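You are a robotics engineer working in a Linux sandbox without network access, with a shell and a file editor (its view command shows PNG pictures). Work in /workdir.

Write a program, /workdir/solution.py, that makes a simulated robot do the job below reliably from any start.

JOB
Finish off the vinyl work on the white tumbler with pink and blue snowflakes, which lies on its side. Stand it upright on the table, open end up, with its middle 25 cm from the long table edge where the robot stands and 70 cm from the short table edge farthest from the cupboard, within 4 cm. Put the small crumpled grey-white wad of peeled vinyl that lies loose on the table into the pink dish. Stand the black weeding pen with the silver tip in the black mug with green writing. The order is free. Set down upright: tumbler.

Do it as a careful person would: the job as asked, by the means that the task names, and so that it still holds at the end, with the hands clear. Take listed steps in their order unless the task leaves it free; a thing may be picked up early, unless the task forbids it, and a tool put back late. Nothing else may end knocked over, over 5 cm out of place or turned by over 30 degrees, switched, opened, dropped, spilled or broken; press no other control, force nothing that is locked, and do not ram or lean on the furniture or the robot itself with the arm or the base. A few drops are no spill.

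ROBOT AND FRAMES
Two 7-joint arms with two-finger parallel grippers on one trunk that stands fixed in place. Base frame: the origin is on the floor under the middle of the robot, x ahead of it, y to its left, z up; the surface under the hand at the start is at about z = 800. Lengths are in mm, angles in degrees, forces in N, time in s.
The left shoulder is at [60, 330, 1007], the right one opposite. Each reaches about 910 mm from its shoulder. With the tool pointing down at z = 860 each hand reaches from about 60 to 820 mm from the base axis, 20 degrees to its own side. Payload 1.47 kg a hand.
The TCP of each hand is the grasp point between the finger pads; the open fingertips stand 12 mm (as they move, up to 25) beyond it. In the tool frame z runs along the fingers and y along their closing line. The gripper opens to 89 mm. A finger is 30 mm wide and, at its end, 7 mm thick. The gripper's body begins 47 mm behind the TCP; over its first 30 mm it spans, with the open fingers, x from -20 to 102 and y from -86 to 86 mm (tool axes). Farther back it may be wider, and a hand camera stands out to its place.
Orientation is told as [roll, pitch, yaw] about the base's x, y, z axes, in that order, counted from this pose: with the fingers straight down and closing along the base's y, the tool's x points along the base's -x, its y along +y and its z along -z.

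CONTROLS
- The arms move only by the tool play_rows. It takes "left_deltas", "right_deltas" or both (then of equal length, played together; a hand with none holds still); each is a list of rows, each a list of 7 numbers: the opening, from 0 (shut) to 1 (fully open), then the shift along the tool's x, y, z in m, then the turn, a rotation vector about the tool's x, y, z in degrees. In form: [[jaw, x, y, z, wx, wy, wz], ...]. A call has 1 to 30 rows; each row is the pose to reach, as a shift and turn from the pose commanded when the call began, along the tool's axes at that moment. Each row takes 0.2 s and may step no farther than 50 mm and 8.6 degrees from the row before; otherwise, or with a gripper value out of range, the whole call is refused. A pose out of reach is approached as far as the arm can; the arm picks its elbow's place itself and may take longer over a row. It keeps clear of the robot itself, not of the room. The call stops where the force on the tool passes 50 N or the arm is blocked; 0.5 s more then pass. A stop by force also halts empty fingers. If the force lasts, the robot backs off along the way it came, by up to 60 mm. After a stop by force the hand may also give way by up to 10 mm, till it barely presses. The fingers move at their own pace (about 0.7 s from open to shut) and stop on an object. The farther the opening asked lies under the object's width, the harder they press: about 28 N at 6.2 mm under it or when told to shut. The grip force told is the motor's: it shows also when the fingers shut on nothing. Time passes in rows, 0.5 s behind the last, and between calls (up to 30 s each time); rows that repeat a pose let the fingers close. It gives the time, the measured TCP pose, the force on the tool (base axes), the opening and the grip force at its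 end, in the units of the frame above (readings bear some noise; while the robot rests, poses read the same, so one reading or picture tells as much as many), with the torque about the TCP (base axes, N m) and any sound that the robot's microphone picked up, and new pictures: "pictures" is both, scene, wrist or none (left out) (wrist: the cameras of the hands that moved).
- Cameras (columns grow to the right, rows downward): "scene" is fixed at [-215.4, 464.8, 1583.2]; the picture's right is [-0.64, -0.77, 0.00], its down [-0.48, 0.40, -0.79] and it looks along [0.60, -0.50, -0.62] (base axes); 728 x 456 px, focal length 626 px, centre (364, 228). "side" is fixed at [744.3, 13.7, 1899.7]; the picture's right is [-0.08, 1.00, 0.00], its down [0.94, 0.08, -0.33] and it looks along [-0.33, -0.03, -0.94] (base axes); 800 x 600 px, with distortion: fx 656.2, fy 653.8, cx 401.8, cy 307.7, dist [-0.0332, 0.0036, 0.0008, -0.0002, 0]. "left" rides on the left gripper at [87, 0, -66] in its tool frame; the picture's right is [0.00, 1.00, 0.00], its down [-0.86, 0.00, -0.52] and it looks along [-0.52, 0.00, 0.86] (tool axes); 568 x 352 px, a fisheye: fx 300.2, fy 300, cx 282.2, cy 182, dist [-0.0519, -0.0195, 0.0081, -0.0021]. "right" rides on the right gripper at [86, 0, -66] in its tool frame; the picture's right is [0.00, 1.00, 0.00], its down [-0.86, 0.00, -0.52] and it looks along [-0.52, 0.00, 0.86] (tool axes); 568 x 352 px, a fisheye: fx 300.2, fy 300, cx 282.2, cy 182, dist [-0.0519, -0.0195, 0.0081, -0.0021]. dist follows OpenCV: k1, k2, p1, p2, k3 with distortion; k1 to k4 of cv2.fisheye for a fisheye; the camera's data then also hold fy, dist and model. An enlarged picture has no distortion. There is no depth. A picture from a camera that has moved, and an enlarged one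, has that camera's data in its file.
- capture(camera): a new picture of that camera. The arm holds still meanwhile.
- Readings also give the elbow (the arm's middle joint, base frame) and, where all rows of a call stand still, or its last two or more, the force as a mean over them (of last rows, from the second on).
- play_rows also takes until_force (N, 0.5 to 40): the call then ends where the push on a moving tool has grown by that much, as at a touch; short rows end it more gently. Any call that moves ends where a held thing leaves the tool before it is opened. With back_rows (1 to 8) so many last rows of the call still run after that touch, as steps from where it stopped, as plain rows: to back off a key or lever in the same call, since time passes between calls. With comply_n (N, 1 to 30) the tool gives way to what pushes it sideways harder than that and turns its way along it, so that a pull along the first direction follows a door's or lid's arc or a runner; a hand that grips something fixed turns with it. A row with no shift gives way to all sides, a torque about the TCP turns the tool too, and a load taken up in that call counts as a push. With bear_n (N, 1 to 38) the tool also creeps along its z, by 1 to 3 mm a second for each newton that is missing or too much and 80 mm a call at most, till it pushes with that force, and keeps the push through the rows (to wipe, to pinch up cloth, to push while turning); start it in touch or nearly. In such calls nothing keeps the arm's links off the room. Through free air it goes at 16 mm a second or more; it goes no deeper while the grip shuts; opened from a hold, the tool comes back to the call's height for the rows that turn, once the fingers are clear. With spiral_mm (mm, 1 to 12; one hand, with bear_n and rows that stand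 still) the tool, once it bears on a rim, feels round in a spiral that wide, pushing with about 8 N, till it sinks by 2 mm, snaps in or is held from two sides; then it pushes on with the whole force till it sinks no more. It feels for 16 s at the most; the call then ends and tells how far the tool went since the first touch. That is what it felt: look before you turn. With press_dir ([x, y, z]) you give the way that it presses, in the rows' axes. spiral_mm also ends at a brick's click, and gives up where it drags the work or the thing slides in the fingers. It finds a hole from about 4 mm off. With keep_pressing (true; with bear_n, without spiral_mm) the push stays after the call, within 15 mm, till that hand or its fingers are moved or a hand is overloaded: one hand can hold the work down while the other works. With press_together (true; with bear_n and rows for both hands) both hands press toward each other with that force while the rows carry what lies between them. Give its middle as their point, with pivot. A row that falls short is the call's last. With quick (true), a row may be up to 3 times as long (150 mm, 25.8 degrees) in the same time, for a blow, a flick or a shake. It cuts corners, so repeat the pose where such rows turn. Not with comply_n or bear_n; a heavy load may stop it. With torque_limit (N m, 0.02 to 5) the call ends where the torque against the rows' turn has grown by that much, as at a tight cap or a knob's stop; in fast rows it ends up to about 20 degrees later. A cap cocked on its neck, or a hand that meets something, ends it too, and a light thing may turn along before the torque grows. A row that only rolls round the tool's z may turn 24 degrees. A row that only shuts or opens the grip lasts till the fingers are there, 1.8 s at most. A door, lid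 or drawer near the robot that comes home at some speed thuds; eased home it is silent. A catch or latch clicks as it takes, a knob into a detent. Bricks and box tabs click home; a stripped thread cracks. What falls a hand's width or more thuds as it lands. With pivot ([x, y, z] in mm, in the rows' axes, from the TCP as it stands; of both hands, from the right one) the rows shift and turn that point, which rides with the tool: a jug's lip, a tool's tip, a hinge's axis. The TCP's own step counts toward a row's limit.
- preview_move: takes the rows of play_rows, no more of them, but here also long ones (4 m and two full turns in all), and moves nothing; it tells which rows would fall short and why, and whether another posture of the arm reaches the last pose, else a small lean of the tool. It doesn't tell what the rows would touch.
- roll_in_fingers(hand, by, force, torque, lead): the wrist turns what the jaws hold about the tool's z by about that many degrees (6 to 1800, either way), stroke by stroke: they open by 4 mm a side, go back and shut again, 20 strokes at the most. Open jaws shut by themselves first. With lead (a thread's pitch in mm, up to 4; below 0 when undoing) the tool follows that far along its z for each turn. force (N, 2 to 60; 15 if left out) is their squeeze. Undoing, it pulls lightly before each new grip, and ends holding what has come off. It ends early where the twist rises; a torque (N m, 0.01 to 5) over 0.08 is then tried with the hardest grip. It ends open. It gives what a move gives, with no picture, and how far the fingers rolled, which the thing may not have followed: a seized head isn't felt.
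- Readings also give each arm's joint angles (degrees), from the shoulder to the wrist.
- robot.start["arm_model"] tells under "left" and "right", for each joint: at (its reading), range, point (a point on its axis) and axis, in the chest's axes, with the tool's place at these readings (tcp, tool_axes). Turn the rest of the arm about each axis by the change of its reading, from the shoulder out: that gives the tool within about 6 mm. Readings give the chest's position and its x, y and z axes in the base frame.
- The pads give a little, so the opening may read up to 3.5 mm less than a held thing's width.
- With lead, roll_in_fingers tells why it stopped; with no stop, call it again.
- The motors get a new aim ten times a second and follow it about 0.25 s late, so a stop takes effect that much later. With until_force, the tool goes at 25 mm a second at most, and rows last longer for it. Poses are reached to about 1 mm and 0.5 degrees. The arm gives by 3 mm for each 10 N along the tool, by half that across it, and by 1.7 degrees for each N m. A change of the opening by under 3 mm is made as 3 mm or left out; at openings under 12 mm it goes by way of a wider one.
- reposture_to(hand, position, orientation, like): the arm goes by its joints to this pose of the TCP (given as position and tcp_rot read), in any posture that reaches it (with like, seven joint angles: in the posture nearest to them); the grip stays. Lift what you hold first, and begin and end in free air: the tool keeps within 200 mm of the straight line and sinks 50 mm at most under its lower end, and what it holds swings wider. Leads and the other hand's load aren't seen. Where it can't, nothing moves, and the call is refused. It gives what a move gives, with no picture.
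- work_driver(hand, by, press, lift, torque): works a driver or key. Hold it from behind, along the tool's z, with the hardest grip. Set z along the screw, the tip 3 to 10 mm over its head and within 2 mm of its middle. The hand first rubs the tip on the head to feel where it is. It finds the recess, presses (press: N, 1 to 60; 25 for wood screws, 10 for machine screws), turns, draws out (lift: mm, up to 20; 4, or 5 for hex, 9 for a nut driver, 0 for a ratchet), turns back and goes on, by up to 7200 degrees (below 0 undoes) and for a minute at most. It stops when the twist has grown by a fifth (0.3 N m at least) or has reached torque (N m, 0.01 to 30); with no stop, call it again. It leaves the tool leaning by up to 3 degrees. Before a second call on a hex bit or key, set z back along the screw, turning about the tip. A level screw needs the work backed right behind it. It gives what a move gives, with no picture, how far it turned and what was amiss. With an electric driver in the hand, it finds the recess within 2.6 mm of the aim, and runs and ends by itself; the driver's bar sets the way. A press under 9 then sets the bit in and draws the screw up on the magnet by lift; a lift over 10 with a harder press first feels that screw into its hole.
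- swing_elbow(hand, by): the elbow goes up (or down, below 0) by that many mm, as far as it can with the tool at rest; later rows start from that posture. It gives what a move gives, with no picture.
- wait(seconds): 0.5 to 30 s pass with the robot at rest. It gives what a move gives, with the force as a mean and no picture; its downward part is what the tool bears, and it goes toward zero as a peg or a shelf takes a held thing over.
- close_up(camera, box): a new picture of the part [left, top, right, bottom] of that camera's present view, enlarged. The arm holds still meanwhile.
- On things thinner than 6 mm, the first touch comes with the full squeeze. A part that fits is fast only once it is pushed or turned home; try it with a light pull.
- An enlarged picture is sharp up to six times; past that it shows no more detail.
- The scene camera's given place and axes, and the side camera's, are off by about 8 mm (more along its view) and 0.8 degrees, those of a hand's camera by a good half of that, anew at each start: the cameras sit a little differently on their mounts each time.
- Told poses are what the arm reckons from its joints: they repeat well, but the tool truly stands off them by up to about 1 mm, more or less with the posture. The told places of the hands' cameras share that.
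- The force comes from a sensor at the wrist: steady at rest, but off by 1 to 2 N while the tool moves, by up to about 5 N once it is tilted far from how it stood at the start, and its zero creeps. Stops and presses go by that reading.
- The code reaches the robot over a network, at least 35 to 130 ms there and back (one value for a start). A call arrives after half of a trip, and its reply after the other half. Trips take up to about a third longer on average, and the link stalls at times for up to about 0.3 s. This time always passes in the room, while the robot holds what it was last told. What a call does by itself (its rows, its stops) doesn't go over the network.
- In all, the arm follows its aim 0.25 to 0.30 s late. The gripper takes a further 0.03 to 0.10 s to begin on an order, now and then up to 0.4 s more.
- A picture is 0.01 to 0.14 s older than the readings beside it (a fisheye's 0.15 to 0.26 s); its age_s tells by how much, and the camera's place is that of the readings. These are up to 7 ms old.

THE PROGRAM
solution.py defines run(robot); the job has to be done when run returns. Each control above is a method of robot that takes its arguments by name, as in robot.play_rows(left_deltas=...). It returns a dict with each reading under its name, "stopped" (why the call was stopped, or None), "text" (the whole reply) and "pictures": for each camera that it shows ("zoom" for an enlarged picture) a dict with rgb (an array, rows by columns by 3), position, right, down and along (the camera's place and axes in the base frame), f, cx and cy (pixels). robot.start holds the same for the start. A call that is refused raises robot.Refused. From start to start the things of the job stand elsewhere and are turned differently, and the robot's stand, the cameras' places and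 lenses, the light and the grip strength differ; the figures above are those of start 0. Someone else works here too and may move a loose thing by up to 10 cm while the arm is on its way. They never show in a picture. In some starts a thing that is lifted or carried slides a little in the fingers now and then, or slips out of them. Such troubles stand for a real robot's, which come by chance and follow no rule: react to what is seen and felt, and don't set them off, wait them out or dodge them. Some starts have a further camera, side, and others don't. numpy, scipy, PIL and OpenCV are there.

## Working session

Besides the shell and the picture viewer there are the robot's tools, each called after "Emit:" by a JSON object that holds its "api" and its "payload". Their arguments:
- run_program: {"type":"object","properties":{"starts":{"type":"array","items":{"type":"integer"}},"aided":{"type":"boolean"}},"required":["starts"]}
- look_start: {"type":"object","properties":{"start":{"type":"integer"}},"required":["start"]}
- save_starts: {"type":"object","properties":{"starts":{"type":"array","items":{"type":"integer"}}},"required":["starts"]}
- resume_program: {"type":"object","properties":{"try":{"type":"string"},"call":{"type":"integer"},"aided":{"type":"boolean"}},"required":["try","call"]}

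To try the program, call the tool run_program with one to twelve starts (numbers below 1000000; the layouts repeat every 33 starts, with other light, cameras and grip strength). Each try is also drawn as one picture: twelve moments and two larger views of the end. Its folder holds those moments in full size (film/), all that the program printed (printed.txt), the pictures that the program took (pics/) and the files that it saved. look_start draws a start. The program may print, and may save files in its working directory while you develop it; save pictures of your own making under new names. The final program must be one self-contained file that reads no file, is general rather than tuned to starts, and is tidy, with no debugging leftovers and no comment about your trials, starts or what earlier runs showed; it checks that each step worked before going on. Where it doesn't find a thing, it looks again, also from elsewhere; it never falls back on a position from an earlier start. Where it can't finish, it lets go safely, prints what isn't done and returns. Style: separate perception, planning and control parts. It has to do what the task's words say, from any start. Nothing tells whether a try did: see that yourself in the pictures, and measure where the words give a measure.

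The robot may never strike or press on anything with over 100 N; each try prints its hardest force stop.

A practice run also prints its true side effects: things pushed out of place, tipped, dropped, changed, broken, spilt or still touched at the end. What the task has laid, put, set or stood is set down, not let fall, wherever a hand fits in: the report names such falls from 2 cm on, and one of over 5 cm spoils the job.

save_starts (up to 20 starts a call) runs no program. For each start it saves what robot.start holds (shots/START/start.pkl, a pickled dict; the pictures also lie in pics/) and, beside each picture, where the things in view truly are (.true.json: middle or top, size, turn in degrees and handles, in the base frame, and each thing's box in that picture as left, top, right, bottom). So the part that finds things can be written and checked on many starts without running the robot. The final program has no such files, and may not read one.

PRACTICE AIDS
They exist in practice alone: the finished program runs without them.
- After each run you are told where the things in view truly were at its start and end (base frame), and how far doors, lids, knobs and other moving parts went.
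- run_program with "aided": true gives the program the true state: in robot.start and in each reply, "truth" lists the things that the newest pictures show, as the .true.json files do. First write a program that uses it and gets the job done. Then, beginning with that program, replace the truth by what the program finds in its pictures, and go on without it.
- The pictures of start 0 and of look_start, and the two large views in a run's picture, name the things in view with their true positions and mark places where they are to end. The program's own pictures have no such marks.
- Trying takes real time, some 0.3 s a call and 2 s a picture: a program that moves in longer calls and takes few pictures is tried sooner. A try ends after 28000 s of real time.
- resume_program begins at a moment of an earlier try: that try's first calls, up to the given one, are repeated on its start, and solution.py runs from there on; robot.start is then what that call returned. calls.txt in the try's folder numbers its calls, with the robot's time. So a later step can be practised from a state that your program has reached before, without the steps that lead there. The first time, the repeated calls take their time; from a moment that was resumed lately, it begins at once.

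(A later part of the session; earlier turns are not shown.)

```bash
cd /workdir; cat src/30_arm.py src/31_room.py src/32_plan.py
```

```text
# ---------------------------------------------------------------------------
# Planning: the arm and the room
# ---------------------------------------------------------------------------

class Arm:
    """Kinematic model of one arm."""

    def __init__(self, start, side):
        model = start["arm_model"][side]
        chest = np.array(start["chest axes"], float)
        origin = np.array(start["chest position"], float)
        self.known = np.array(model["at"], float)
        self.limits = np.array(model["range"], float)
        self.points = origin + np.array(model["point"]) @ chest
        self.axes = np.array([unit(axis) for axis in np.array(model["axis"]) @ chest])
        self.tool = Pose(origin + np.array(model["tcp"]) @ chest,
                         (np.array(model["tool_axes"]) @ chest).T)
        self.shoulder = self.points[0]

    def forward(self, joints):
        """The tool's pose and each joint's point and axis."""
        turn, shift = np.eye(3), np.zeros(3)
        points, axes = np.empty((7, 3)), np.empty((7, 3))
        for k in range(7):
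            points[k], axes[k] = turn @ self.points[k] + shift, turn @ self.axes[k]
            turn = turn @ turn_about(self.axes[k], joints[k] - self.known[k])
            shift = points[k] - turn @ self.points[k]
        return Pose(turn @ self.tool.p + shift, turn @ self.tool.axes), points, axes

    def solve(self, pose, joints, rounds=8, fixed=None):
        """Joint angles for the pose, by the least change from `joints`."""
        joints = np.array(joints, float)
        for _ in range(rounds):
            now, points, axes = self.forward(joints)
            miss = np.r_[(pose.p - now.p) / 300.0, np.radians(turn_between(now.axes, pose.axes))]
            size = np.linalg.norm(miss)
            if size < 2e-3:
                return joints
            jacobian = np.vstack([np.cross(axes, now.p - points).T / 300.0, axes.T])
            if fixed is not None:
                jacobian[:, fixed] = 0.0
            miss *= min(1.0, 0.5 / size)
            joints += np.degrees(jacobian.T @ np.linalg.solve(
                jacobian @ jacobian.T + 1e-3 * np.eye(6), miss))
        return None

    def room(self, joints):
        """Degrees left to a joint limit, a folded or stretched elbow or a straight wrist."""
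        return float(min((joints - self.limits[:, 0]).min(), (self.limits[:, 1] - joints).min(),
                         174.0 - joints[3], joints[3] - 26.0, joints[5] - 12.0))

    def may_reach(self, pose):
        """A quick test that rules out what is far beyond the arm."""
        return np.linalg.norm(pose.backed(245.0).p - self.shoulder) < 725.0

    def posture(self, pose):
        """The elbow-up posture for a pose, or None where it is out of reach."""
        if not self.may_reach(pose):
            return None
        joints = np.array([0.0, -10.0, 0.0, 100.0, 0.0, 80.0, 0.0])
        joints[0] = bearing(pose.backed(245.0).p - self.shoulder) * np.sign(self.axes[0, 2])
        now, _, axes = self.forward(joints)
        joints[6] = turn_between(now.axes, pose.axes) @ axes[6]
        joints = self.solve(pose, joints, rounds=30, fixed=2)
        if joints is None:
            return None
        joints[[0, 4, 6]] = wrap(joints[[0, 4, 6]])
        return joints if self.room(joints) > 4.0 else None

    def follow(self, joints, poses):
        """Postures along a dense path, or None where the arm can't follow it."""
        postures, least = [], min(4.0, self.room(joints) - 1.0)
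        joints = np.array(joints, float)
        joints[3] = max(joints[3], 30.0)  # an outstretched elbow bends the usual way
        for pose in poses:
            joints = self.solve(pose, joints)
            if joints is None or self.room(joints) < least:
                return None
            postures.append(joints)
        return postures

    def spheres(self, joints):
        """Rows of x, y, z and radius that cover the arm, from the wrist to the shoulder."""
        _, points, _ = self.forward(joints)
        along = np.linspace(0.0, 1.0, 5)[:, None]
        forearm = points[4] + along * (points[3] - points[4])
        upper_arm = points[3] + along[1:4] * (self.shoulder - points[3])
        return np.c_[np.vstack([forearm, upper_arm]), [90.0] * 5 + [70.0] * 3]


def fingertip_reach(opening):
    """How far the fingertips stand beyond the TCP at an opening."""
    return float(np.interp(opening, [0, 13, 25, 40, 55, 71, 80, 89],
                           [24.4, 25.3, 25.1, 24.1, 22.0, 18.5, 15.7, 12.0]))


def hand_spheres(opening):
    """Rows of x, y, z and radius that cover the hand, in the tool's frame."""
    tip, pad = fingertip_reach(opening), opening / 2
    knuckle = np.array([0.0, np.interp(opening, [0, 40, 71, 89], [44, 62, 73, 78]),
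                        np.interp(opening, [0, 40, 71, 89], [-44, -50, -60, -69])])
    root = np.array([0.0, pad + 8.0, tip - 42.0])
    half = [[x, pad + 3.5, tip - 3.5, 3.5] for x in (-11.5, 0.0, 11.5)]
    half += [[x, pad + 6.5, tip - back, 6.5] for x in (-8.5, 8.5) for back in (13, 24, 35)]
    half += [[*(root + share * (knuckle - root)), 11.0] for share in (0.1, 0.55, 1.0)]
    half += [[0, 32, -67, 23], [0, 24, -100, 31], [0, 14, -135, 40]]
    middle = [[0, 0, -69, 23], [-42, 0, -101, 24], [91, 0, -82, 22], [58, 0, -108, 14],
              [0, 0, -180, 52], [0, 0, -235, 60]]
    half = np.array(half)
    return np.vstack([half, half * [1, -1, 1, 1], middle])


def placed(spheres, poses):
    """The spheres of a tool frame at each of the poses, in the base frame."""
    return np.vstack([np.c_[pose.to_base(spheres[:, :3]), spheres[:, 3]] for pose in poses])


class Room:
    """What one hand has to keep clear of."""

    WANTED = 25.0

    def __init__(self, scene, arms, idle_spheres, without=None):
        self.scene = scene
        self.things = scene.things(without)
        self.shoulders = [arm.shoulder for arm in arms.values()]
        self.idle = idle_spheres

    def gap(self, spheres):
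        """Least gap to the known things, the table and the robot itself."""
        centres, radii = spheres[:, :3], spheres[:, 3]
        gaps = [thing.distance(centres) for thing in self.things]
        gaps.append(np.where(radii > 10.0, centres[:, 2] - self.scene.table_z, 1e3))
        gaps += [wall_distance(centres, shoulder, (0.0, -300.0), (0.0, 30.0)) - 95.0
                 for shoulder in self.shoulders]
        apart = np.linalg.norm(centres[:, None] - self.idle[:, :3], axis=-1) - self.idle[:, 3]
        gaps.append(apart.min(axis=1) - 20.0)
        return float((np.min(gaps, axis=0) - radii).min())

    def cost(self, spheres, least=3.0):
        """Grows as the spheres come near anything; infinite where they touch."""
        gap = self.gap(spheres)
        if gap < least:
            return np.inf
        cost = 2.0 * max(0.0, self.WANTED - gap)
        if self.scene.clutter is not None:
            gap = (self.scene.clutter.distance(spheres[:, :3]) - spheres[:, 3]).min()
            cost += float(np.clip(self.WANTED - gap, 0.0, 100.0))
        return cost


# ---------------------------------------------------------------------------
# Planning: grasps, set-downs and the ways between them
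# ---------------------------------------------------------------------------

HOVER = 65.0  # how far back the fingers wait over a small thing
NUDGE = 20.0  # how far the dish is slid off a wad that lies under its rim


@dataclass
class Grasp:
    """A way to take a thing; `held` is the thing in the tool's frame.

    An interim grasp serves only to shift the thing to where it can be taken properly.
    """
    cost: float
    pose: Pose
    held: Rod
    opening: float
    width: float
    standoff: float
    interim: bool = False

    @property
    def hover(self):
        return self.pose.backed(self.standoff)


@dataclass
class Put:
    """A way to set a held thing down: straight down by `descent`, on by `nestle`, then away."""
    cost: float
    pose: Pose
    opening: float
    descent: float
    retreat: list
    nestle: np.ndarray = None

    @property
    def hover(self):
        return self.pose.shifted(self.descent * UP)


def pinch_pose(point, axes, width, floor, gap):
    """The pose whose lowest fingertip edge ends `gap` over the floor, at `point`."""
    slope = axes[2, 0]
    corner = np.array([-np.clip(slope * 30.0, -8.0, 8.0), 0.0, fingertip_reach(width)])
    drop = abs(slope) * (15.0 - abs(corner[0]))
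    return Pose(at_height(point, floor + gap + drop) - axes @ corner, axes)


def righted_axes(held, axis, facing):
    """Tool axes that give a held rod this axis, with the fingers toward `facing`."""
    def frame(first, toward):
        second = unit(toward - (toward @ first) * first)
        return np.column_stack([first, second, np.cross(first, second)])
    return frame(axis, heading(facing)) @ frame(held.axis, UP).T


def wad_grasps(scene):
    """Crosswise to the flap: fingers that close along it meet the wad unevenly and roll it."""
    centre = scene.wad.centre
    ball = Rod(centre - UP * WAD_HEIGHT / 2, UP, WAD_HEIGHT, WAD_HEIGHT / 2)
    ways = ((0, 0.0), (10, 0.0), (-10, 0.0), (20, 0.0), (0, 9.0), (0, -9.0))
    for yaw, (tilt, aside), opening in itertools.product(range(-180, 180, 15), ways, (38, 28)):
        point = centre + aside * heading(yaw)
        pose = pinch_pose(point, tool_axes(yaw, tilt), 16.0, scene.table_z, 1.5)
        cost = 1.5 * abs(tilt) + 3.0 * abs(aside) + 0.03 * abs(yaw) + 1.5 * (38 - opening)
        cost += 50.0 * scene.hides_wad(pose.backed(HOVER).to_base(CAMERA_PLACE))
        if scene.wad_rolls_at is not None:
            cost += 100.0 * np.cos(np.radians(yaw - scene.wad_rolls_at)) ** 2
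        elif scene.wad.flap is not None:
            cost += 80.0 * np.sin(np.radians(yaw - scene.wad.flap - 15.0)) ** 2
        yield Grasp(cost, pose, ball.in_tool(pose), opening, 16.0, HOVER)


def wad_puts(scene, grasp):
    dish, held = scene.dish, grasp.held
    spots = [dish.centre] + [dish.centre + 13.0 * heading(a) for a in range(0, 360, 30)]
    spot = max(spots, key=lambda spot: min(
        [level_distance(spot, scrap.centre) for scrap in dish.scraps] + [40.0]))
    taken_tilt = np.degrees(np.arcsin(grasp.pose.axes[2, 0]))
    for yaw, tilt in itertools.product(range(-180, 180, 15), (0, 10, -10, 20, 30)):
        axes = tool_axes(yaw, tilt)
        pose = pinch_pose(spot, axes, grasp.width, scene.table_z + DISH_FLOOR, 3.0)
        pose = pose.shifted((spot - pose.to_base(held.centre)) * [1, 1, 0])
        cost = 0.7 * abs(tilt - taken_tilt) + 0.4 * abs(tilt)
        yield Put(cost, pose, grasp.width + 11.0, 38.0, [pose.shifted(80.0 * UP)])


def dish_nudges(scene):
    """(cost, poses) by which shut fingers slide the dish off a wad that lies under its rim."""
    centre, wad = scene.dish.centre, scene.wad.centre
    others = [thing for thing in scene.things(without="dish") if thing is not scene.wad]
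    for turn, quarter in itertools.product((0, 20, -20, 40, -40), (90, -90)):
        way = heading(bearing(centre - wad) + turn)
        rim = hoops(centre + NUDGE * way + DISH_HEIGHT * UP, UP, DISH_RADIUS)
        gap = min([scene.inside_table(rim).min()] + [each.distance(rim).min() for each in others])
        if gap > 3.0:
            axes = tool_axes(bearing(way) + quarter)
            touch = pinch_pose(centre - (DISH_RADIUS + 9.0) * way, axes, 0.0, scene.table_z,
                               DISH_HEIGHT - 9.0)
            start = touch.shifted(-9.0 * way)
            yield (0.5 * abs(turn) + 2.0 * max(0.0, 20.0 - gap),
                   (start.shifted(70.0 * UP), start, touch.shifted(NUDGE * way)))


def pen_grasps(scene):
    """Near the rear end and with the camera toward it, so that it is on top in the end."""
    pen = scene.pen
    proper = [(42.0 - lean - opening + 0.5 * abs(reach - 102.0), reach, 0, lean, opening, False)
              for lean, opening, reach in itertools.product((6, 0), (36, 26), (102.0, 110.0, 94.0))]
    interim = [(250.0 + abs(lean), reach, flip, lean, 26, True) for lean, flip, reach
               in itertools.product((0, 20, -20, 35, -35), (0, 180), (75.0, 42.0, 108.0))]
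    for cost, reach, flip, lean, opening, is_interim in proper + interim:
        axes = tool_axes(bearing(pen.axis) + flip, -lean)
        pose = pinch_pose(pen.at(reach), axes, 2 * PEN_RADIUS, scene.table_z, 1.2)
        if scene.inside_table(pen.at(reach)) > 6.0:
            yield Grasp(cost, pose, pen.in_tool(pose), opening, 2 * PEN_RADIUS, HOVER, is_interim)


def pen_lay_downs(scene, grasp):
    """Flat on the table again, in the open before the robot."""
    others = scene.things(without="pen") + [scene.clutter] * (scene.clutter is not None)
    puts = []
    for x, y, turn in itertools.product(range(300, 501, 40), range(-240, 241, 40), (0, 60, -60)):
        axes = turn_about(UP, turn) @ grasp.pose.axes
        pose = Pose(at_height((x, y), scene.table_z + PEN_RADIUS) - axes @ grasp.held.centre, axes)
        points = grasp.held.in_base(pose).spheres()[:, :3]
        gap = min([scene.inside_table(points).min() + 40.0]
                  + [thing.distance(points).min() for thing in others])
        cost = 2.0 * max(0.0, 90.0 - gap) + 0.1 * pose.distance_to(grasp.pose) + 0.2 * abs(y)
        puts.append(Put(cost, pose, grasp.opening, 30.0, [pose.backed(grasp.standoff)]))
    return sorted(puts, key=lambda put: put.cost)[:12]


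def pen_puts(scene, grasp):
    """Tip down and leaning; once on the floor it is brought over against the mug's rim."""
    floor = scene.mug.centre + MUG_FLOOR * UP
    for facing, lean in itertools.product(range(-180, 180, 15), (10, 18, 26)):
        axis = UP * np.cos(np.radians(lean)) + heading(facing) * np.sin(np.radians(lean))
        axes = righted_axes(grasp.held, axis, facing)
        rim_offset = (MUG_HEIGHT - MUG_FLOOR) * np.tan(np.radians(lean))
        tip = floor + heading(facing) * (31.0 - rim_offset)
        pose = Pose(tip - axes @ grasp.held.foot, axes)
        back = pose.backed(45.0)
        yield Put(2.0 * (lean - 10), pose, 32.0, MUG_HEIGHT + 22.0,
                  [back, back.shifted(90.0 * UP)], nestle=4.0 * heading(facing) + 0.7 * UP)


def tumbler_grasps(scene):
    """Across the middle and with the camera toward the mouth."""
    tumbler = scene.tumbler
    if tumbler.stands:
        ways = [(0.0, 115.0, tool_axes(yaw, 80.0)) for yaw in range(-180, 180, 15)]
    else:
        ways = [(0.7 * (5 - lean), reach, tool_axes(bearing(tumbler.axis), -lean))
                for lean, reach in itertools.product((5, 0, -10), (110.0, 125.0, 95.0))]
    for cost, reach, axes in ways:
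        pose = Pose(tumbler.at(reach), axes).backed(5.0)
        yield Grasp(cost + 0.8 * abs(reach - 110.0), pose, tumbler.in_tool(pose), FULL_OPENING,
                    2 * TUMBLER_RADIUS, 85.0)


def tumbler_puts(scene, grasp):
    goal = scene.tumbler_goal()
    others = scene.things(without="tumbler")

    def crowding(spot):
        gaps = [thing.distance(spot + 20.0 * UP) - TUMBLER_RADIUS for thing in others]
        return 3.0 * max(0.0, 15.0 - min(gaps, default=1e3)) + level_distance(spot, goal)
    spots = [goal + r * heading(a) for r in (0.0, 12.0, 24.0) for a in range(0, 360, 30)]
    spot = min(spots, key=crowding)
    for facing in range(-180, 180, 15):
        axes = righted_axes(grasp.held, UP, facing)
        pose = Pose(spot - axes @ grasp.held.foot, axes)
        back = pose.backed(85.0)
        yield Put(0.0, pose, FULL_OPENING, 30.0, [back, back.shifted(110.0 * UP)], nestle=-1.0 * UP)


GRASPS = {"wad": wad_grasps, "pen": pen_grasps, "tumbler": tumbler_grasps}
PUTS = {"wad": wad_puts, "pen": pen_puts, "tumbler": tumbler_puts}
TURN_COSTS = {"wad": 0.04, "pen": 0.08, "tumbler": 0.15}
CARRY_STEPS = {"wad": 16.0, "pen": 40.0, "tumbler": 40.0}


def aimed(axes, target, distance):
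    """The pose with these axes whose camera looks at the target from a distance."""
    along = axes @ turn_about([0, 1, 0], -CAMERA_TILT) @ UP
    return Pose(target - distance * along - axes @ CAMERA_PLACE, axes)


def densely(start, poses, length=40.0, angle=7.5):
    path = [start]
    for pose in poses:
        path += path[-1].steps_to(pose, length, angle)
    return path[1:]


class Planner:
    """Chooses among the candidates, given where both arms now stand."""

    TRAVEL_HEIGHT = 295.0  # of the hand's lowest part over the table

    def __init__(self, start, scene):
        self.arms = {side: Arm(start, side) for side in SIDES}
        self.scene = scene
        self.failed = []  # (side, pose) of grasps and set-downs that came to nothing
        self.rest = {side: self.arms[side].posture(self.rest_pose(side)) for side in SIDES}

    def rest_pose(self, side):
        outward = 1.0 if side == "left" else -1.0
        return Pose(np.array([340.0, 600.0 * outward, NOMINAL_TABLE_Z + 340.0]),
                    tool_axes(35.0 * outward, 15.0))

    def room(self, side, without=None, idle_joints=None):
        """The room for one hand; the other arm rests unless its joints are given."""
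        arm = self.arms[other_side(side)]
        joints = self.rest[other_side(side)] if idle_joints is None else idle_joints
        hand = placed(hand_spheres(FULL_OPENING), [arm.forward(joints)[0]])
        idle = np.vstack([arm.spheres(joints), hand[hand[:, 3] > 10.0]])
        return Room(self.scene, self.arms, idle, without)

    def path_cost(self, side, room, joints, path, spheres, least=3.0):
        """Cost of a dense path and the posture at its end."""
        cost = room.cost(placed(spheres, path), least)
        arm = self.arms[side]
        postures = arm.follow(joints, path) if np.isfinite(cost) else None
        if postures is None:
            return np.inf, None
        links = np.vstack([arm.spheres(posture)[:3] for posture in postures[::2]])
        tight = max(0.0, 25.0 - min(arm.room(posture) for posture in postures))
        return cost + 0.5 * room.cost(links, -25.0) + 1.5 * tight, postures[-1]

    def carry_path(self, start, held, put, height, step):
        """From `start` to over the set-down, with the held thing's underside at a height."""
        def raised(pose):
            lacking = self.scene.table_z + height - held.in_base(pose).lowest
            return pose.shifted(max(0.0, lacking) * UP)
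        lifted = raised(start)
        across = [raised(pose) for pose in lifted.steps_to(put.hover, 30.0, 6.0)]
        return densely(start, [lifted] + across + [put.hover], step)

    def put(self, name, side, grasp, start, joints, tries=10):
        """The best (cost, put, carry path) for a thing that is held at `start`."""
        room = self.room(side, without=name)
        loaded = np.vstack([hand_spheres(grasp.width), grasp.held.spheres()])
        ranked = []
        for put in (pen_lay_downs if grasp.interim else PUTS[name])(self.scene, grasp):
            away = densely(put.pose, put.retreat, 25.0)
            cost = (put.cost + TURN_COSTS[name] * start.angle_to(put.pose)
                    + self.misgiving(side, put.pose)
                    + room.cost(placed(hand_spheres(put.opening), [put.pose] + away), 1.0))
            if np.isfinite(cost) and self.arms[side].may_reach(put.pose):
                ranked.append((cost, put, away))
        ranked.sort(key=lambda entry: entry[0])
        best = (np.inf, None, None)
        for cost, put, away in ranked:
            if cost >= best[0] or (tries <= 0 and best[1]):
                break
            tries -= 1
            for height in (30.0, 45.0, 70.0, 115.0):
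                path = self.carry_path(start, grasp.held, put, height, CARRY_STEPS[name])
                aloft = [pose for pose in path if grasp.held.in_base(pose).lowest
                         > self.scene.table_z + 15.0] or path[-1:]
                if room.gap(placed(loaded, aloft)) < (12.0 if height < 100.0 else 3.0):
                    continue
                whole = path + densely(put.hover, [put.pose]) + away
                extra, _ = self.path_cost(side, room, joints, whole, hand_spheres(grasp.width), 1.0)
                if cost + extra < best[0]:
                    best = (cost + extra, put, path)
                break
        return best

    def pick(self, name, tries=5):
        """The best (side, grasp) after which the thing can also be set down."""
        ranked = []
        for side in SIDES:
            room = self.room(side, without=name)
            for grasp in GRASPS[name](self.scene):
                if not self.arms[side].may_reach(grasp.hover):
                    continue
                way = densely(grasp.hover, [grasp.pose], 20.0)
                cost = (grasp.cost + self.misgiving(side, grasp.pose)
                        + room.cost(placed(hand_spheres(grasp.opening), way)))
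                if np.isfinite(cost):
                    ranked.append((cost, side, grasp, room, way))
        ranked.sort(key=lambda entry: entry[0])
        best, left = (np.inf, None, None), dict.fromkeys(SIDES, tries)
        for cost, side, grasp, room, way in ranked:
            if cost >= best[0] or left[side] <= (0 if best[1] else -3 * tries):
                continue
            posture = self.arms[side].posture(grasp.hover)
            if posture is None:
                continue
            extra, posture = self.path_cost(side, room, posture, way, hand_spheres(grasp.opening))
            if posture is None:
                continue
            left[side] -= 1
            cost += extra + self.put(name, side, grasp, grasp.pose, posture, tries=4)[0]
            if cost < best[0]:
                best = (cost, side, grasp)
        return best[1:]

    def nudge(self):
        """The best (side, poses) to slide the dish off the wad."""
        best = (np.inf, None, None)
        for side, (cost, poses) in itertools.product(SIDES, dish_nudges(self.scene)):
            posture = self.arms[side].posture(poses[0])
            if posture is not None:
                extra, _ = self.path_cost(side, self.room(side, without="dish"), posture,
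                                          densely(poses[0], poses[1:], 20.0), hand_spheres(0.0))
                best = min(best, (cost + extra + self.misgiving(side, poses[1]), side, poses),
                           key=lambda entry: entry[0])
        return best[1:]

    def misgiving(self, side, pose):
        """Cost of working close in front of the other shoulder, or as has failed before."""
        shoulder = self.arms[other_side(side)].shoulder
        failures = sum(pose.distance_to(other) < 25.0 and pose.angle_to(other) < 40.0
                       for hand, other in self.failed if hand == side)
        return 0.25 * max(0.0, 380.0 - level_distance(pose.p, shoulder)) + 60.0 * failures

    def high_pose(self, side, pose):
        """A pose with the same axes, within easy reach and over all on the table."""
        shoulder = self.arms[side].shoulder
        wrist = pose.backed(245.0).p
        offset = (wrist - shoulder) * [1, 1, 0]
        distance = np.linalg.norm(offset)
        shift = unit(offset) * (np.clip(distance, 280.0, 430.0) - distance)
        spheres = placed(hand_spheres(FULL_OPENING), [pose])
        lowest = (spheres[:, 2] - spheres[:, 3]).min()
        return pose.shifted(shift + max(0.0, self.scene.table_z + self.TRAVEL_HEIGHT - lowest) * UP)

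    def escapes(self, side, start, joints, opening, idle_joints):
        """Short paths that take the empty hand out of a tight place, best first."""
        room, spheres = self.room(side, idle_joints=idle_joints), hand_spheres(opening)
        least = min(10.0, room.gap(placed(spheres, [start])) - 3.0)
        upright = tool_axes(bearing(start.axes[:, 0] + start.axes[:, 2]), 25.0)
        outward = unit((start.p - self.arms[side].shoulder) * [1, 1, 0])
        ends = [Pose(start.p + rise * UP + reach * outward, axes)
                for axes in (upright, start.axes) for rise in (110.0, 50.0)
                for reach in (0.0, 80.0, -80.0)]
        for end in ends:
            path = densely(start, [end])
            if room.gap(placed(spheres, path)) >= least and self.arms[side].follow(joints, path):
                yield path

    def route(self, side, start, joints, goal, opening, idle_joints, may_glide):
        """Legs that take the empty hand to `goal`: dense paths or (pose, posture) jumps."""
        arm = self.arms[side]
        room = self.room(side, idle_joints=idle_joints)
        spheres = hand_spheres(opening)
        least = min(15.0, room.gap(placed(spheres, [start, goal])) - 3.0)
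        wanted = arm.posture(goal)
        if wanted is None:
            return None

        def ending(posture, path):
            if not np.isfinite(room.cost(placed(spheres, path), least)):
                return None
            postures = arm.follow(posture, path)
            return postures and postures[-1]

        def ways(low):
            high = self.high_pose(side, low)
            return [[low.shifted(rise * UP), high] for rise in (120.0, 60.0, 0.0)]

        ends = room.cost(placed(spheres, [start, goal]), least)
        over = [start.shifted(90.0 * UP), goal.shifted(90.0 * UP)]
        glides = ([], over, [self.high_pose(side, start), self.high_pose(side, goal)])
        for via in glides if may_glide else ():
            path = densely(start, via + [goal])
            if room.cost(placed(spheres, path), least) <= ends + 10.0:
                posture = ending(joints, path)
                if posture is not None and np.abs(posture - wanted).max() < 25.0:
                    return [path]
        entry = self.high_pose(side, goal)
        posture = arm.posture(entry)
        if posture is None:
            return None
        ups = (densely(start, way) for way in ways(start))
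        downs = (densely(entry, [way[0], goal]) for way in ways(goal))
        up = next((path for path in ups if ending(joints, path) is not None), None)
        down = next((path for path in downs if ending(posture, path) is not None), None)
        return up and down and [up, (entry, posture), down]

    def viewpoints(self, target, distance, looks):
        """Reachable (cost, side, pose) that aim a hand's camera at `target`.

        `looks(outward)` gives the (cost, yaw, tilt) to try for an arm that reaches that way.
        """
        for side, arm in self.arms.items():
            room = self.room(side)
            for cost, yaw, tilt in looks(bearing(target - arm.shoulder)):
                pose = aimed(tool_axes(yaw, tilt), target, distance)
                cost += room.cost(placed(hand_spheres(FULL_OPENING), [pose]), 20.0)
                posture = arm.posture(pose) if np.isfinite(cost) else None
                if posture is not None:
                    cost += (room.cost(arm.spheres(posture)[:3], 0.0) + self.misgiving(side, pose)
                             + max(0.0, 25.0 - arm.room(posture)))
                    if np.isfinite(cost):
                        yield cost, side, pose
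```

```bash
cd /workdir; cat src/40_control.py src/51_job.py
```

```text
# ---------------------------------------------------------------------------
# Control
# ---------------------------------------------------------------------------

class Setback(Exception):
    """A step did not work out."""


class Hands:
    """Turns poses into robot calls and keeps the newest readings."""

    ROWS_PER_CALL = 30
    JAW_STEP = 3.5

    def __init__(self, robot):
        self.robot = robot
        self.readings = dict(robot.start)
        self.opening = {side: self.width(side) for side in SIDES}

    def note(self, reply):
        self.readings.update(reply)
        return reply

    def pose(self, side):
        return read_pose(self.readings, side)

    def joints(self, side):
        return np.array(self.readings[f"{side}_joint angles"], float)

    def width(self, side):
        return float(self.readings[f"{side}_grip_width"])

    def squeeze(self, side):
        return float(self.readings[f"{side}_finger_force"])

    def upward_force(self, side):
        return float(self.readings[f"{side}_ft_force"][2])

    def is_at(self, side, pose):
        return self.pose(side).distance_to(pose) < 5.0 and self.pose(side).angle_to(pose) < 3.0

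    def rows(self, side, path):
        start = self.pose(side)
        jaw = float(np.clip(self.opening[side] / FULL_OPENING, 0.0, 1.0))
        rows = [[jaw, *(start.to_tool(pose.p) / 1000.0),
                 *(turn_between(start.axes, pose.axes) @ start.axes)] for pose in path]
        return {f"{side}_deltas": np.array(rows).tolist()}

    def play(self, side, path, **options):
        """Follows a dense path; gives the reason if the robot stopped on the way."""
        while path:
            start = self.pose(side)
            path = start.steps_to(path[0], 45.0, 8.0) + path[1:]
            rows = list(itertools.takewhile(lambda pose: start.angle_to(pose) < 150.0,
                                            path[:self.ROWS_PER_CALL]))
            reply = self.note(self.robot.play_rows(**self.rows(side, rows), **options))
            if reply["stopped"]:
                return reply["stopped"]
            if self.pose(side).distance_to(rows[-1]) > 20.0:
                return "the arm fell short"
            path = path[len(rows):]
        return None

    def move(self, side, pose, step=30.0, **options):
        path = self.pose(side).steps_to(pose, step, max(step / 5.0, 1.0))
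        return self.play(side, path, **options)

    def can_play(self, side, path):
        """Asks the robot whether it would follow the path to its end."""
        stride = int(np.ceil(len(path) / self.ROWS_PER_CALL))
        try:
            reply = self.robot.preview_move(**self.rows(side, path[::-stride][::-1]))
        except self.robot.Refused:
            return True
        return "would fall short" not in reply["text"]

    def jump(self, side, pose, posture):
        angles = Rotation.from_matrix(pose.axes @ TOOL_DOWN).as_euler("xyz", degrees=True)
        try:
            reply = self.robot.reposture_to(hand=side, position=pose.p.tolist(),
                                            orientation=angles.tolist(), like=posture.tolist())
        except self.robot.Refused as refusal:
            return str(refusal)
        return self.note(reply)["stopped"]

    def lower_to_touch(self, side, pose, force, margin, beyond, step):
        """Comes down on `pose`, slowly within the margin; gives how far over it the touch was."""
        stopped = (self.move(side, pose.shifted(margin * UP), 8.0, until_force=force + 3.0)
                   or self.move(side, pose.shifted(-beyond * UP), step, until_force=force))
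        felt = stopped is not None and "force" in stopped
        return self.pose(side).p[2] - pose.p[2] if felt else None

    def grip(self, side, opening, rows=3):
        self.opening[side] = min(opening, FULL_OPENING)
        return self.play(side, [self.pose(side)] * rows)

    def feel_for(self, side, width):
        """Closes step by step till the fingers meet something of about this width."""
        opening, stopped = min(self.opening[side], width + 3 * self.JAW_STEP), None
        while opening > max(width - 9.0, 6.0) and self.squeeze(side) < 5.0 and not stopped:
            opening -= self.JAW_STEP
            stopped = self.grip(side, opening, rows=1)
        return stopped

    def clamp(self, side):
        """Lets what the fingers have met settle between them, then grips it fully."""
        return self.grip(side, self.width(side) + self.JAW_STEP) or self.grip(side, 0.0)

    def ease_open(self, side, opening):
        for _ in range(2):
            self.grip(side, self.width(side) + self.JAW_STEP)
        self.grip(side, max(opening, self.opening[side]))

    def picture(self, side):
        return self.note(self.robot.capture(camera=side))["pictures"][side]

    def enlarged(self, side, box):
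        return self.note(self.robot.close_up(camera=side, box=box))["pictures"]["zoom"]


class Pilot:
    """Takes the empty hands from place to place."""

    def __init__(self, hands, planner):
        self.hands, self.planner = hands, planner

    def state(self, side):
        return dict(side=side, start=self.hands.pose(side), joints=self.hands.joints(side),
                    opening=self.hands.opening[side],
                    idle_joints=self.hands.joints(other_side(side)))

    def follow(self, side, leg):
        if isinstance(leg, tuple):
            return self.hands.jump(side, *leg) is None
        return self.hands.can_play(side, leg) and self.hands.play(side, leg) is None

    def travel(self, side, goal):
        for attempt in range(3):
            if self.hands.is_at(side, goal):
                break
            if attempt == 2:
                escapes = itertools.islice(self.planner.escapes(**self.state(side)), 4)
                any(self.follow(side, path) for path in escapes)
            legs = self.planner.route(goal=goal, may_glide=attempt != 1, **self.state(side))
            all(self.follow(side, leg) for leg in legs or [])
        return self.hands.is_at(side, goal)

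    def rest(self, side):
        return self.travel(side, self.planner.rest_pose(side))

    def send(self, side, goal):
        """Takes one hand to a goal, with the other out of its way."""
        return self.rest(other_side(side)) and self.travel(side, goal)


# ---------------------------------------------------------------------------
# The job: doing
# ---------------------------------------------------------------------------

STEPS = {"wad": "put the wad of vinyl into the pink dish",
         "pen": "stand the weeding pen in the black mug",
         "tumbler": "stand the tumbler upright at its place"}
HELD_WIDTHS = {"wad": (5.0, 27.0), "pen": (9.5, 18.0), "tumbler": (68.0, 79.0)}


class Transfer:
    """One try to take a thing and set it down at its place."""

    def __init__(self, job, name):
        self.hands, self.pilot, self.planner = job.hands, job.pilot, job.planner
        self.observer, self.scene, self.name = job.observer, job.scene, name
        self.side = self.grasp = self.gripped_view = None
        self.trail = []

    @property
    def pose(self):
        return self.hands.pose(self.side)

    @property
    def thing(self):
        return self.grasp.held.in_base(self.pose)

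    def view(self):
        return self.observer.view(self.side)

    def state(self):
        return dict(name=self.name, side=self.side, grasp=self.grasp, start=self.pose,
                    joints=self.hands.joints(self.side))

    def pinches(self):
        """Whether anything at all is between the shut fingers."""
        if self.hands.opening[self.side] > 0.0:
            return False
        if self.hands.squeeze(self.side) < 15.0:
            self.hands.grip(self.side, 0.0)
        return self.hands.width(self.side) > 2.0

    def holds(self):
        low, high = HELD_WIDTHS[self.name]
        return self.pinches() and low < self.hands.width(self.side) < high

    def passed(self, path):
        """The part of a path up to where the hand is."""
        pose = self.pose
        return path[:1 + np.argmin([pose.distance_to(each) + pose.angle_to(each) for each in path])]

    def run(self):
        before = self.observer.prepare(self.name)
        self.side, self.grasp = self.planner.pick(self.name)
        if self.grasp is None:
            raise Setback(f"no hand can take the {self.name} where it is")
        self.planner.failed.append((self.side, self.grasp.pose))
        self.hands.opening[self.side] = self.grasp.opening
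        if not self.pilot.send(self.side, self.grasp.hover):
            raise Setback(f"the hand did not get to the {self.name}")
        try:
            self.take(before)
            self.planner.failed.pop()
            self.carry(densely(self.pose, [self.pose.shifted(30.0 * UP)], 10.0))
            {"wad": self.put_wad, "pen": self.put_pen, "tumbler": self.put_tumbler}[self.name]()
        except Exception:
            self.let_go()
            raise

    def take(self, before):
        hands, side, grasp = self.hands, self.side, self.grasp
        hands.grip(side, grasp.opening)
        over = self.view()
        grasp.pose = grasp.pose.shifted(self.observer.confirm(self.name, before, over))
        hands.move(side, grasp.hover)
        if self.name == "tumbler":
            if (hands.move(side, grasp.pose, 8.0, until_force=6.0)
                    or not tumbler_is_unmoved(over, self.view(), self.scene.tumbler)):
                raise Setback("the tumbler did not come between the fingers")
        else:
            height = hands.lower_to_touch(side, grasp.pose, 2.0, margin=5.0, beyond=9.0, step=0.6)
            if height is None or height > 4.5:
                raise Setback(f"the fingers did not get down beside the {self.name}")
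            hands.move(side, self.pose.shifted(1.6 * UP))
        try:
            self.close_fingers()
        except Setback:
            hands.opening[side] = grasp.opening
            raise
        self.trail = [self.pose]
        if self.name == "tumbler":
            grasp.held = self.scene.tumbler.in_tool(self.pose).centred()
            self.gripped_view = self.view()

    def close_fingers(self):
        """A wad that pushes the fingers up would squirt out: it is taken crosswise instead."""
        hands, side, scene = self.hands, self.side, self.scene
        unloaded = hands.upward_force(side)
        stopped = hands.feel_for(side, self.grasp.width)
        if self.name == "wad":
            rolls = stopped or hands.upward_force(side) > unloaded + 1.5
            if rolls and scene.wad_rolls_at is None:
                scene.wad_rolls_at = bearing(self.pose.axes[:, 0])
                raise Setback("the wad began to roll between the fingers")
            scene.wad_rolls_at = None
        if stopped or hands.clamp(side) or not self.holds():
            raise Setback(f"the fingers did not close on the {self.name}")

    def carry(self, path):
        """Follows a path with the thing; tells whether the hand got to its end."""
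        stopped = self.hands.play(self.side, path)
        self.trail += self.passed(path)
        self.check_hold()
        if stopped and "held thing" not in stopped:
            raise Setback(f"the way with the {self.name} was blocked")
        return not stopped

    def check_hold(self):
        if not self.holds():
            raise Setback(f"the {self.name} slipped out of the fingers")

    def carry_to_place(self):
        """Carries the thing to over its place; gives the set-down from there."""
        for _ in range(5):
            _, put, path = self.planner.put(**self.state())
            if put is None:
                break
            self.planner.failed.append((self.side, put.pose))
            if self.hands.can_play(self.side, path + densely(put.hover, [put.pose] + put.retreat)):
                arrived = self.carry(path)
                self.planner.failed.pop()
                if arrived:
                    return put
        raise Setback(f"there is no way to the place of the {self.name}")

    def touch_down(self, put, force, beyond, highest):
        """Lowers the thing till it is borne."""
        height = self.hands.lower_to_touch(self.side, put.pose, force, 14.0, beyond, step=1.0)
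        self.check_hold()
        if height is None and not beyond and self.hands.is_at(self.side, put.pose):
            height = 0.0
        if height is None or height > highest:
            raise Setback(f"the {self.name} did not come down at its place")

    def fold_overhang(self):
        """Rubs the tumbler round on the table till it sinks no more.

        The vinyl that stands over its bottom would else prop it up, or spring at the release.
        """
        for _ in range(3):
            middle = self.pose.shifted(0.5 * UP)
            circles = [middle.shifted(3.5 * heading(angle)) for angle in range(0, 720, 60)]
            self.hands.play(self.side, circles + [middle], until_force=15.0)
            height = self.hands.lower_to_touch(self.side, middle, 4.0, 0.0, 15.0, step=1.0)
            self.check_hold()
            if height is not None and height > -3.5:
                return
        raise Setback("the tumbler did not come to rest on the table")

    def release(self, put):
        """Lets the thing go and takes the hand away."""
        if put.nestle is not None:
            self.hands.move(self.side, self.pose.shifted(put.nestle), 1.5, until_force=5.0)
        if self.grasp.interim:
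            setattr(self.scene, self.name, self.thing)
        else:
            self.scene.put_in_place(self.name, self.thing)
        self.hands.ease_open(self.side, put.opening)
        offset = self.pose.p - put.pose.p
        away = [pose.shifted(offset) for pose in put.retreat]
        self.hands.play(self.side, densely(self.pose, away, 15.0))

    def put_wad(self):
        put = self.carry_to_place()
        if self.observer.dish_has_moved(self.view()):
            put = self.carry_to_place()
        self.touch_down(put, force=3.0, beyond=0.0, highest=16.0)
        self.release(put)

    def put_pen(self):
        if not self.grasp.interim:
            error = pen_end_error(self.view(), self.thing)
            if error is not None and abs(error) > 12.0:
                raise Setback("the pen has shifted in the fingers")
        put = self.carry_to_place()
        self.touch_down(put, force=3.0, beyond=7.0, highest=45.0)
        self.release(put)

    def put_tumbler(self):
        put, gripped = self.carry_to_place(), self.grasp.held
        for _ in range(3):
            held = tumbler_in_hand(self.gripped_view, self.view(), gripped)
            if (np.linalg.norm(held.foot - self.grasp.held.foot) < 6.0
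                    and held.axis @ self.grasp.held.axis > np.cos(np.radians(1.2))):
                break
            self.grasp.held = held
            put = self.carry_to_place()
        self.touch_down(put, force=4.0, beyond=13.0, highest=45.0)
        self.fold_overhang()
        self.release(put)

    def lay_back(self):
        """Feels its way back with the thing to where it lay."""
        rest = self.trail[0]
        for rise in (0.0, 40.0):
            way = [pose.shifted(rise * UP) for pose in self.passed(self.trail)[::-1]
                   if pose.distance_to(rest) > 45.0]
            stopped = self.hands.play(self.side, way, until_force=12.0)
            if not self.pinches():
                return
            if not stopped:
                break
        self.hands.lower_to_touch(self.side, rest, 3.0, margin=14.0, beyond=5.0, step=1.0)
        self.hands.ease_open(self.side, self.grasp.opening)

    def let_go(self):
        """Frees the fingers without dropping anything, and takes the hand away."""
        hands, side, grasp = self.hands, self.side, self.grasp
        if self.trail:
            if self.pinches():
                self.lay_back()
            lying = self.thing.lying_on(self.scene.table_z)
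            setattr(self.scene, self.name, Wad(lying.centre) if self.name == "wad" else lying)
        if hands.opening[side] > 0.0 and self.pose.distance_to(grasp.pose) <= grasp.standoff + 15.0:
            hands.grip(side, hands.opening[side])
            hands.move(side, grasp.hover, 15.0)
        else:
            hands.move(side, self.pose.shifted(130.0 * UP), 15.0)


def succeeds(step, *arguments):
    """Runs a step; whatever goes wrong in it is told and ends that step alone."""
    try:
        step(*arguments)
    except Exception as trouble:
        print(f"{type(trouble).__name__}: {trouble}")
        return False
    return True


class Job:
    """Tries each step till a look shows that it is done."""

    ROUNDS, TRIES, NUDGES = 3, 4, 2

    def __init__(self, robot):
        self.scene = Scene()
        self.hands = Hands(robot)
        self.planner = Planner(robot.start, self.scene)
        self.pilot = Pilot(self.hands, self.planner)
        self.observer = Observer(self.hands, self.pilot, self.planner, self.scene)
        self.handled, self.done, self.doubted = set(), set(), set()
        self.nudges = 0

    def check(self, name):
        self.doubted.discard(name)
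        self.done.discard(name)
        if self.observer.is_in_place(name):
            self.scene.put_in_place(name, getattr(self.scene, name))
            self.done.add(name)

    def free_wad(self):
        """Slides the dish a little way off a wad that has rolled under its rim."""
        hands = self.hands
        if self.nudges == self.NUDGES or not self.observer.sees_wad_under_rim():
            return
        side, poses = self.planner.nudge()
        if poses is None:
            raise Setback("the dish can't be slid off the wad")
        hover, start, end = poses
        if not self.pilot.send(side, hover):
            raise Setback("the hand did not get to the dish")
        hands.grip(side, 0.0)
        if not hands.move(side, start, 8.0, until_force=3.0):
            self.nudges += 1
            hands.move(side, end, 2.0, until_force=6.0)
            hands.move(side, start, 10.0)
        hands.move(side, hover, 15.0)
        hands.grip(side, FULL_OPENING)

    def attempt(self, name):
        transfer = Transfer(self, name)
        smooth = succeeds(transfer.run)
        if transfer.trail:
            self.handled.add(name)
            if not smooth:
                self.doubted |= self.done
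        if name in self.handled:
            succeeds(self.check, name)
        if (name == "wad" and name not in self.done and self.scene.dish and not transfer.trail
                and (transfer.grasp is None or self.scene.wad_is_under_rim())):
            succeeds(self.free_wad)

    def work(self):
        self.observer.survey()
        for _ in range(self.ROUNDS):
            for name, _ in itertools.product(STEPS, range(self.TRIES)):
                if name not in self.done:
                    self.attempt(name)
            for name in sorted(self.doubted):
                succeeds(self.check, name)

    def finish(self):
        for side in SIDES:
            succeeds(self.pilot.rest, side)
        for name in STEPS:
            print(f"{'Done' if name in self.done else 'NOT done'}: {STEPS[name]}")


def run(robot):
    job = Job(robot)
    succeeds(job.work)
    job.finish()
```

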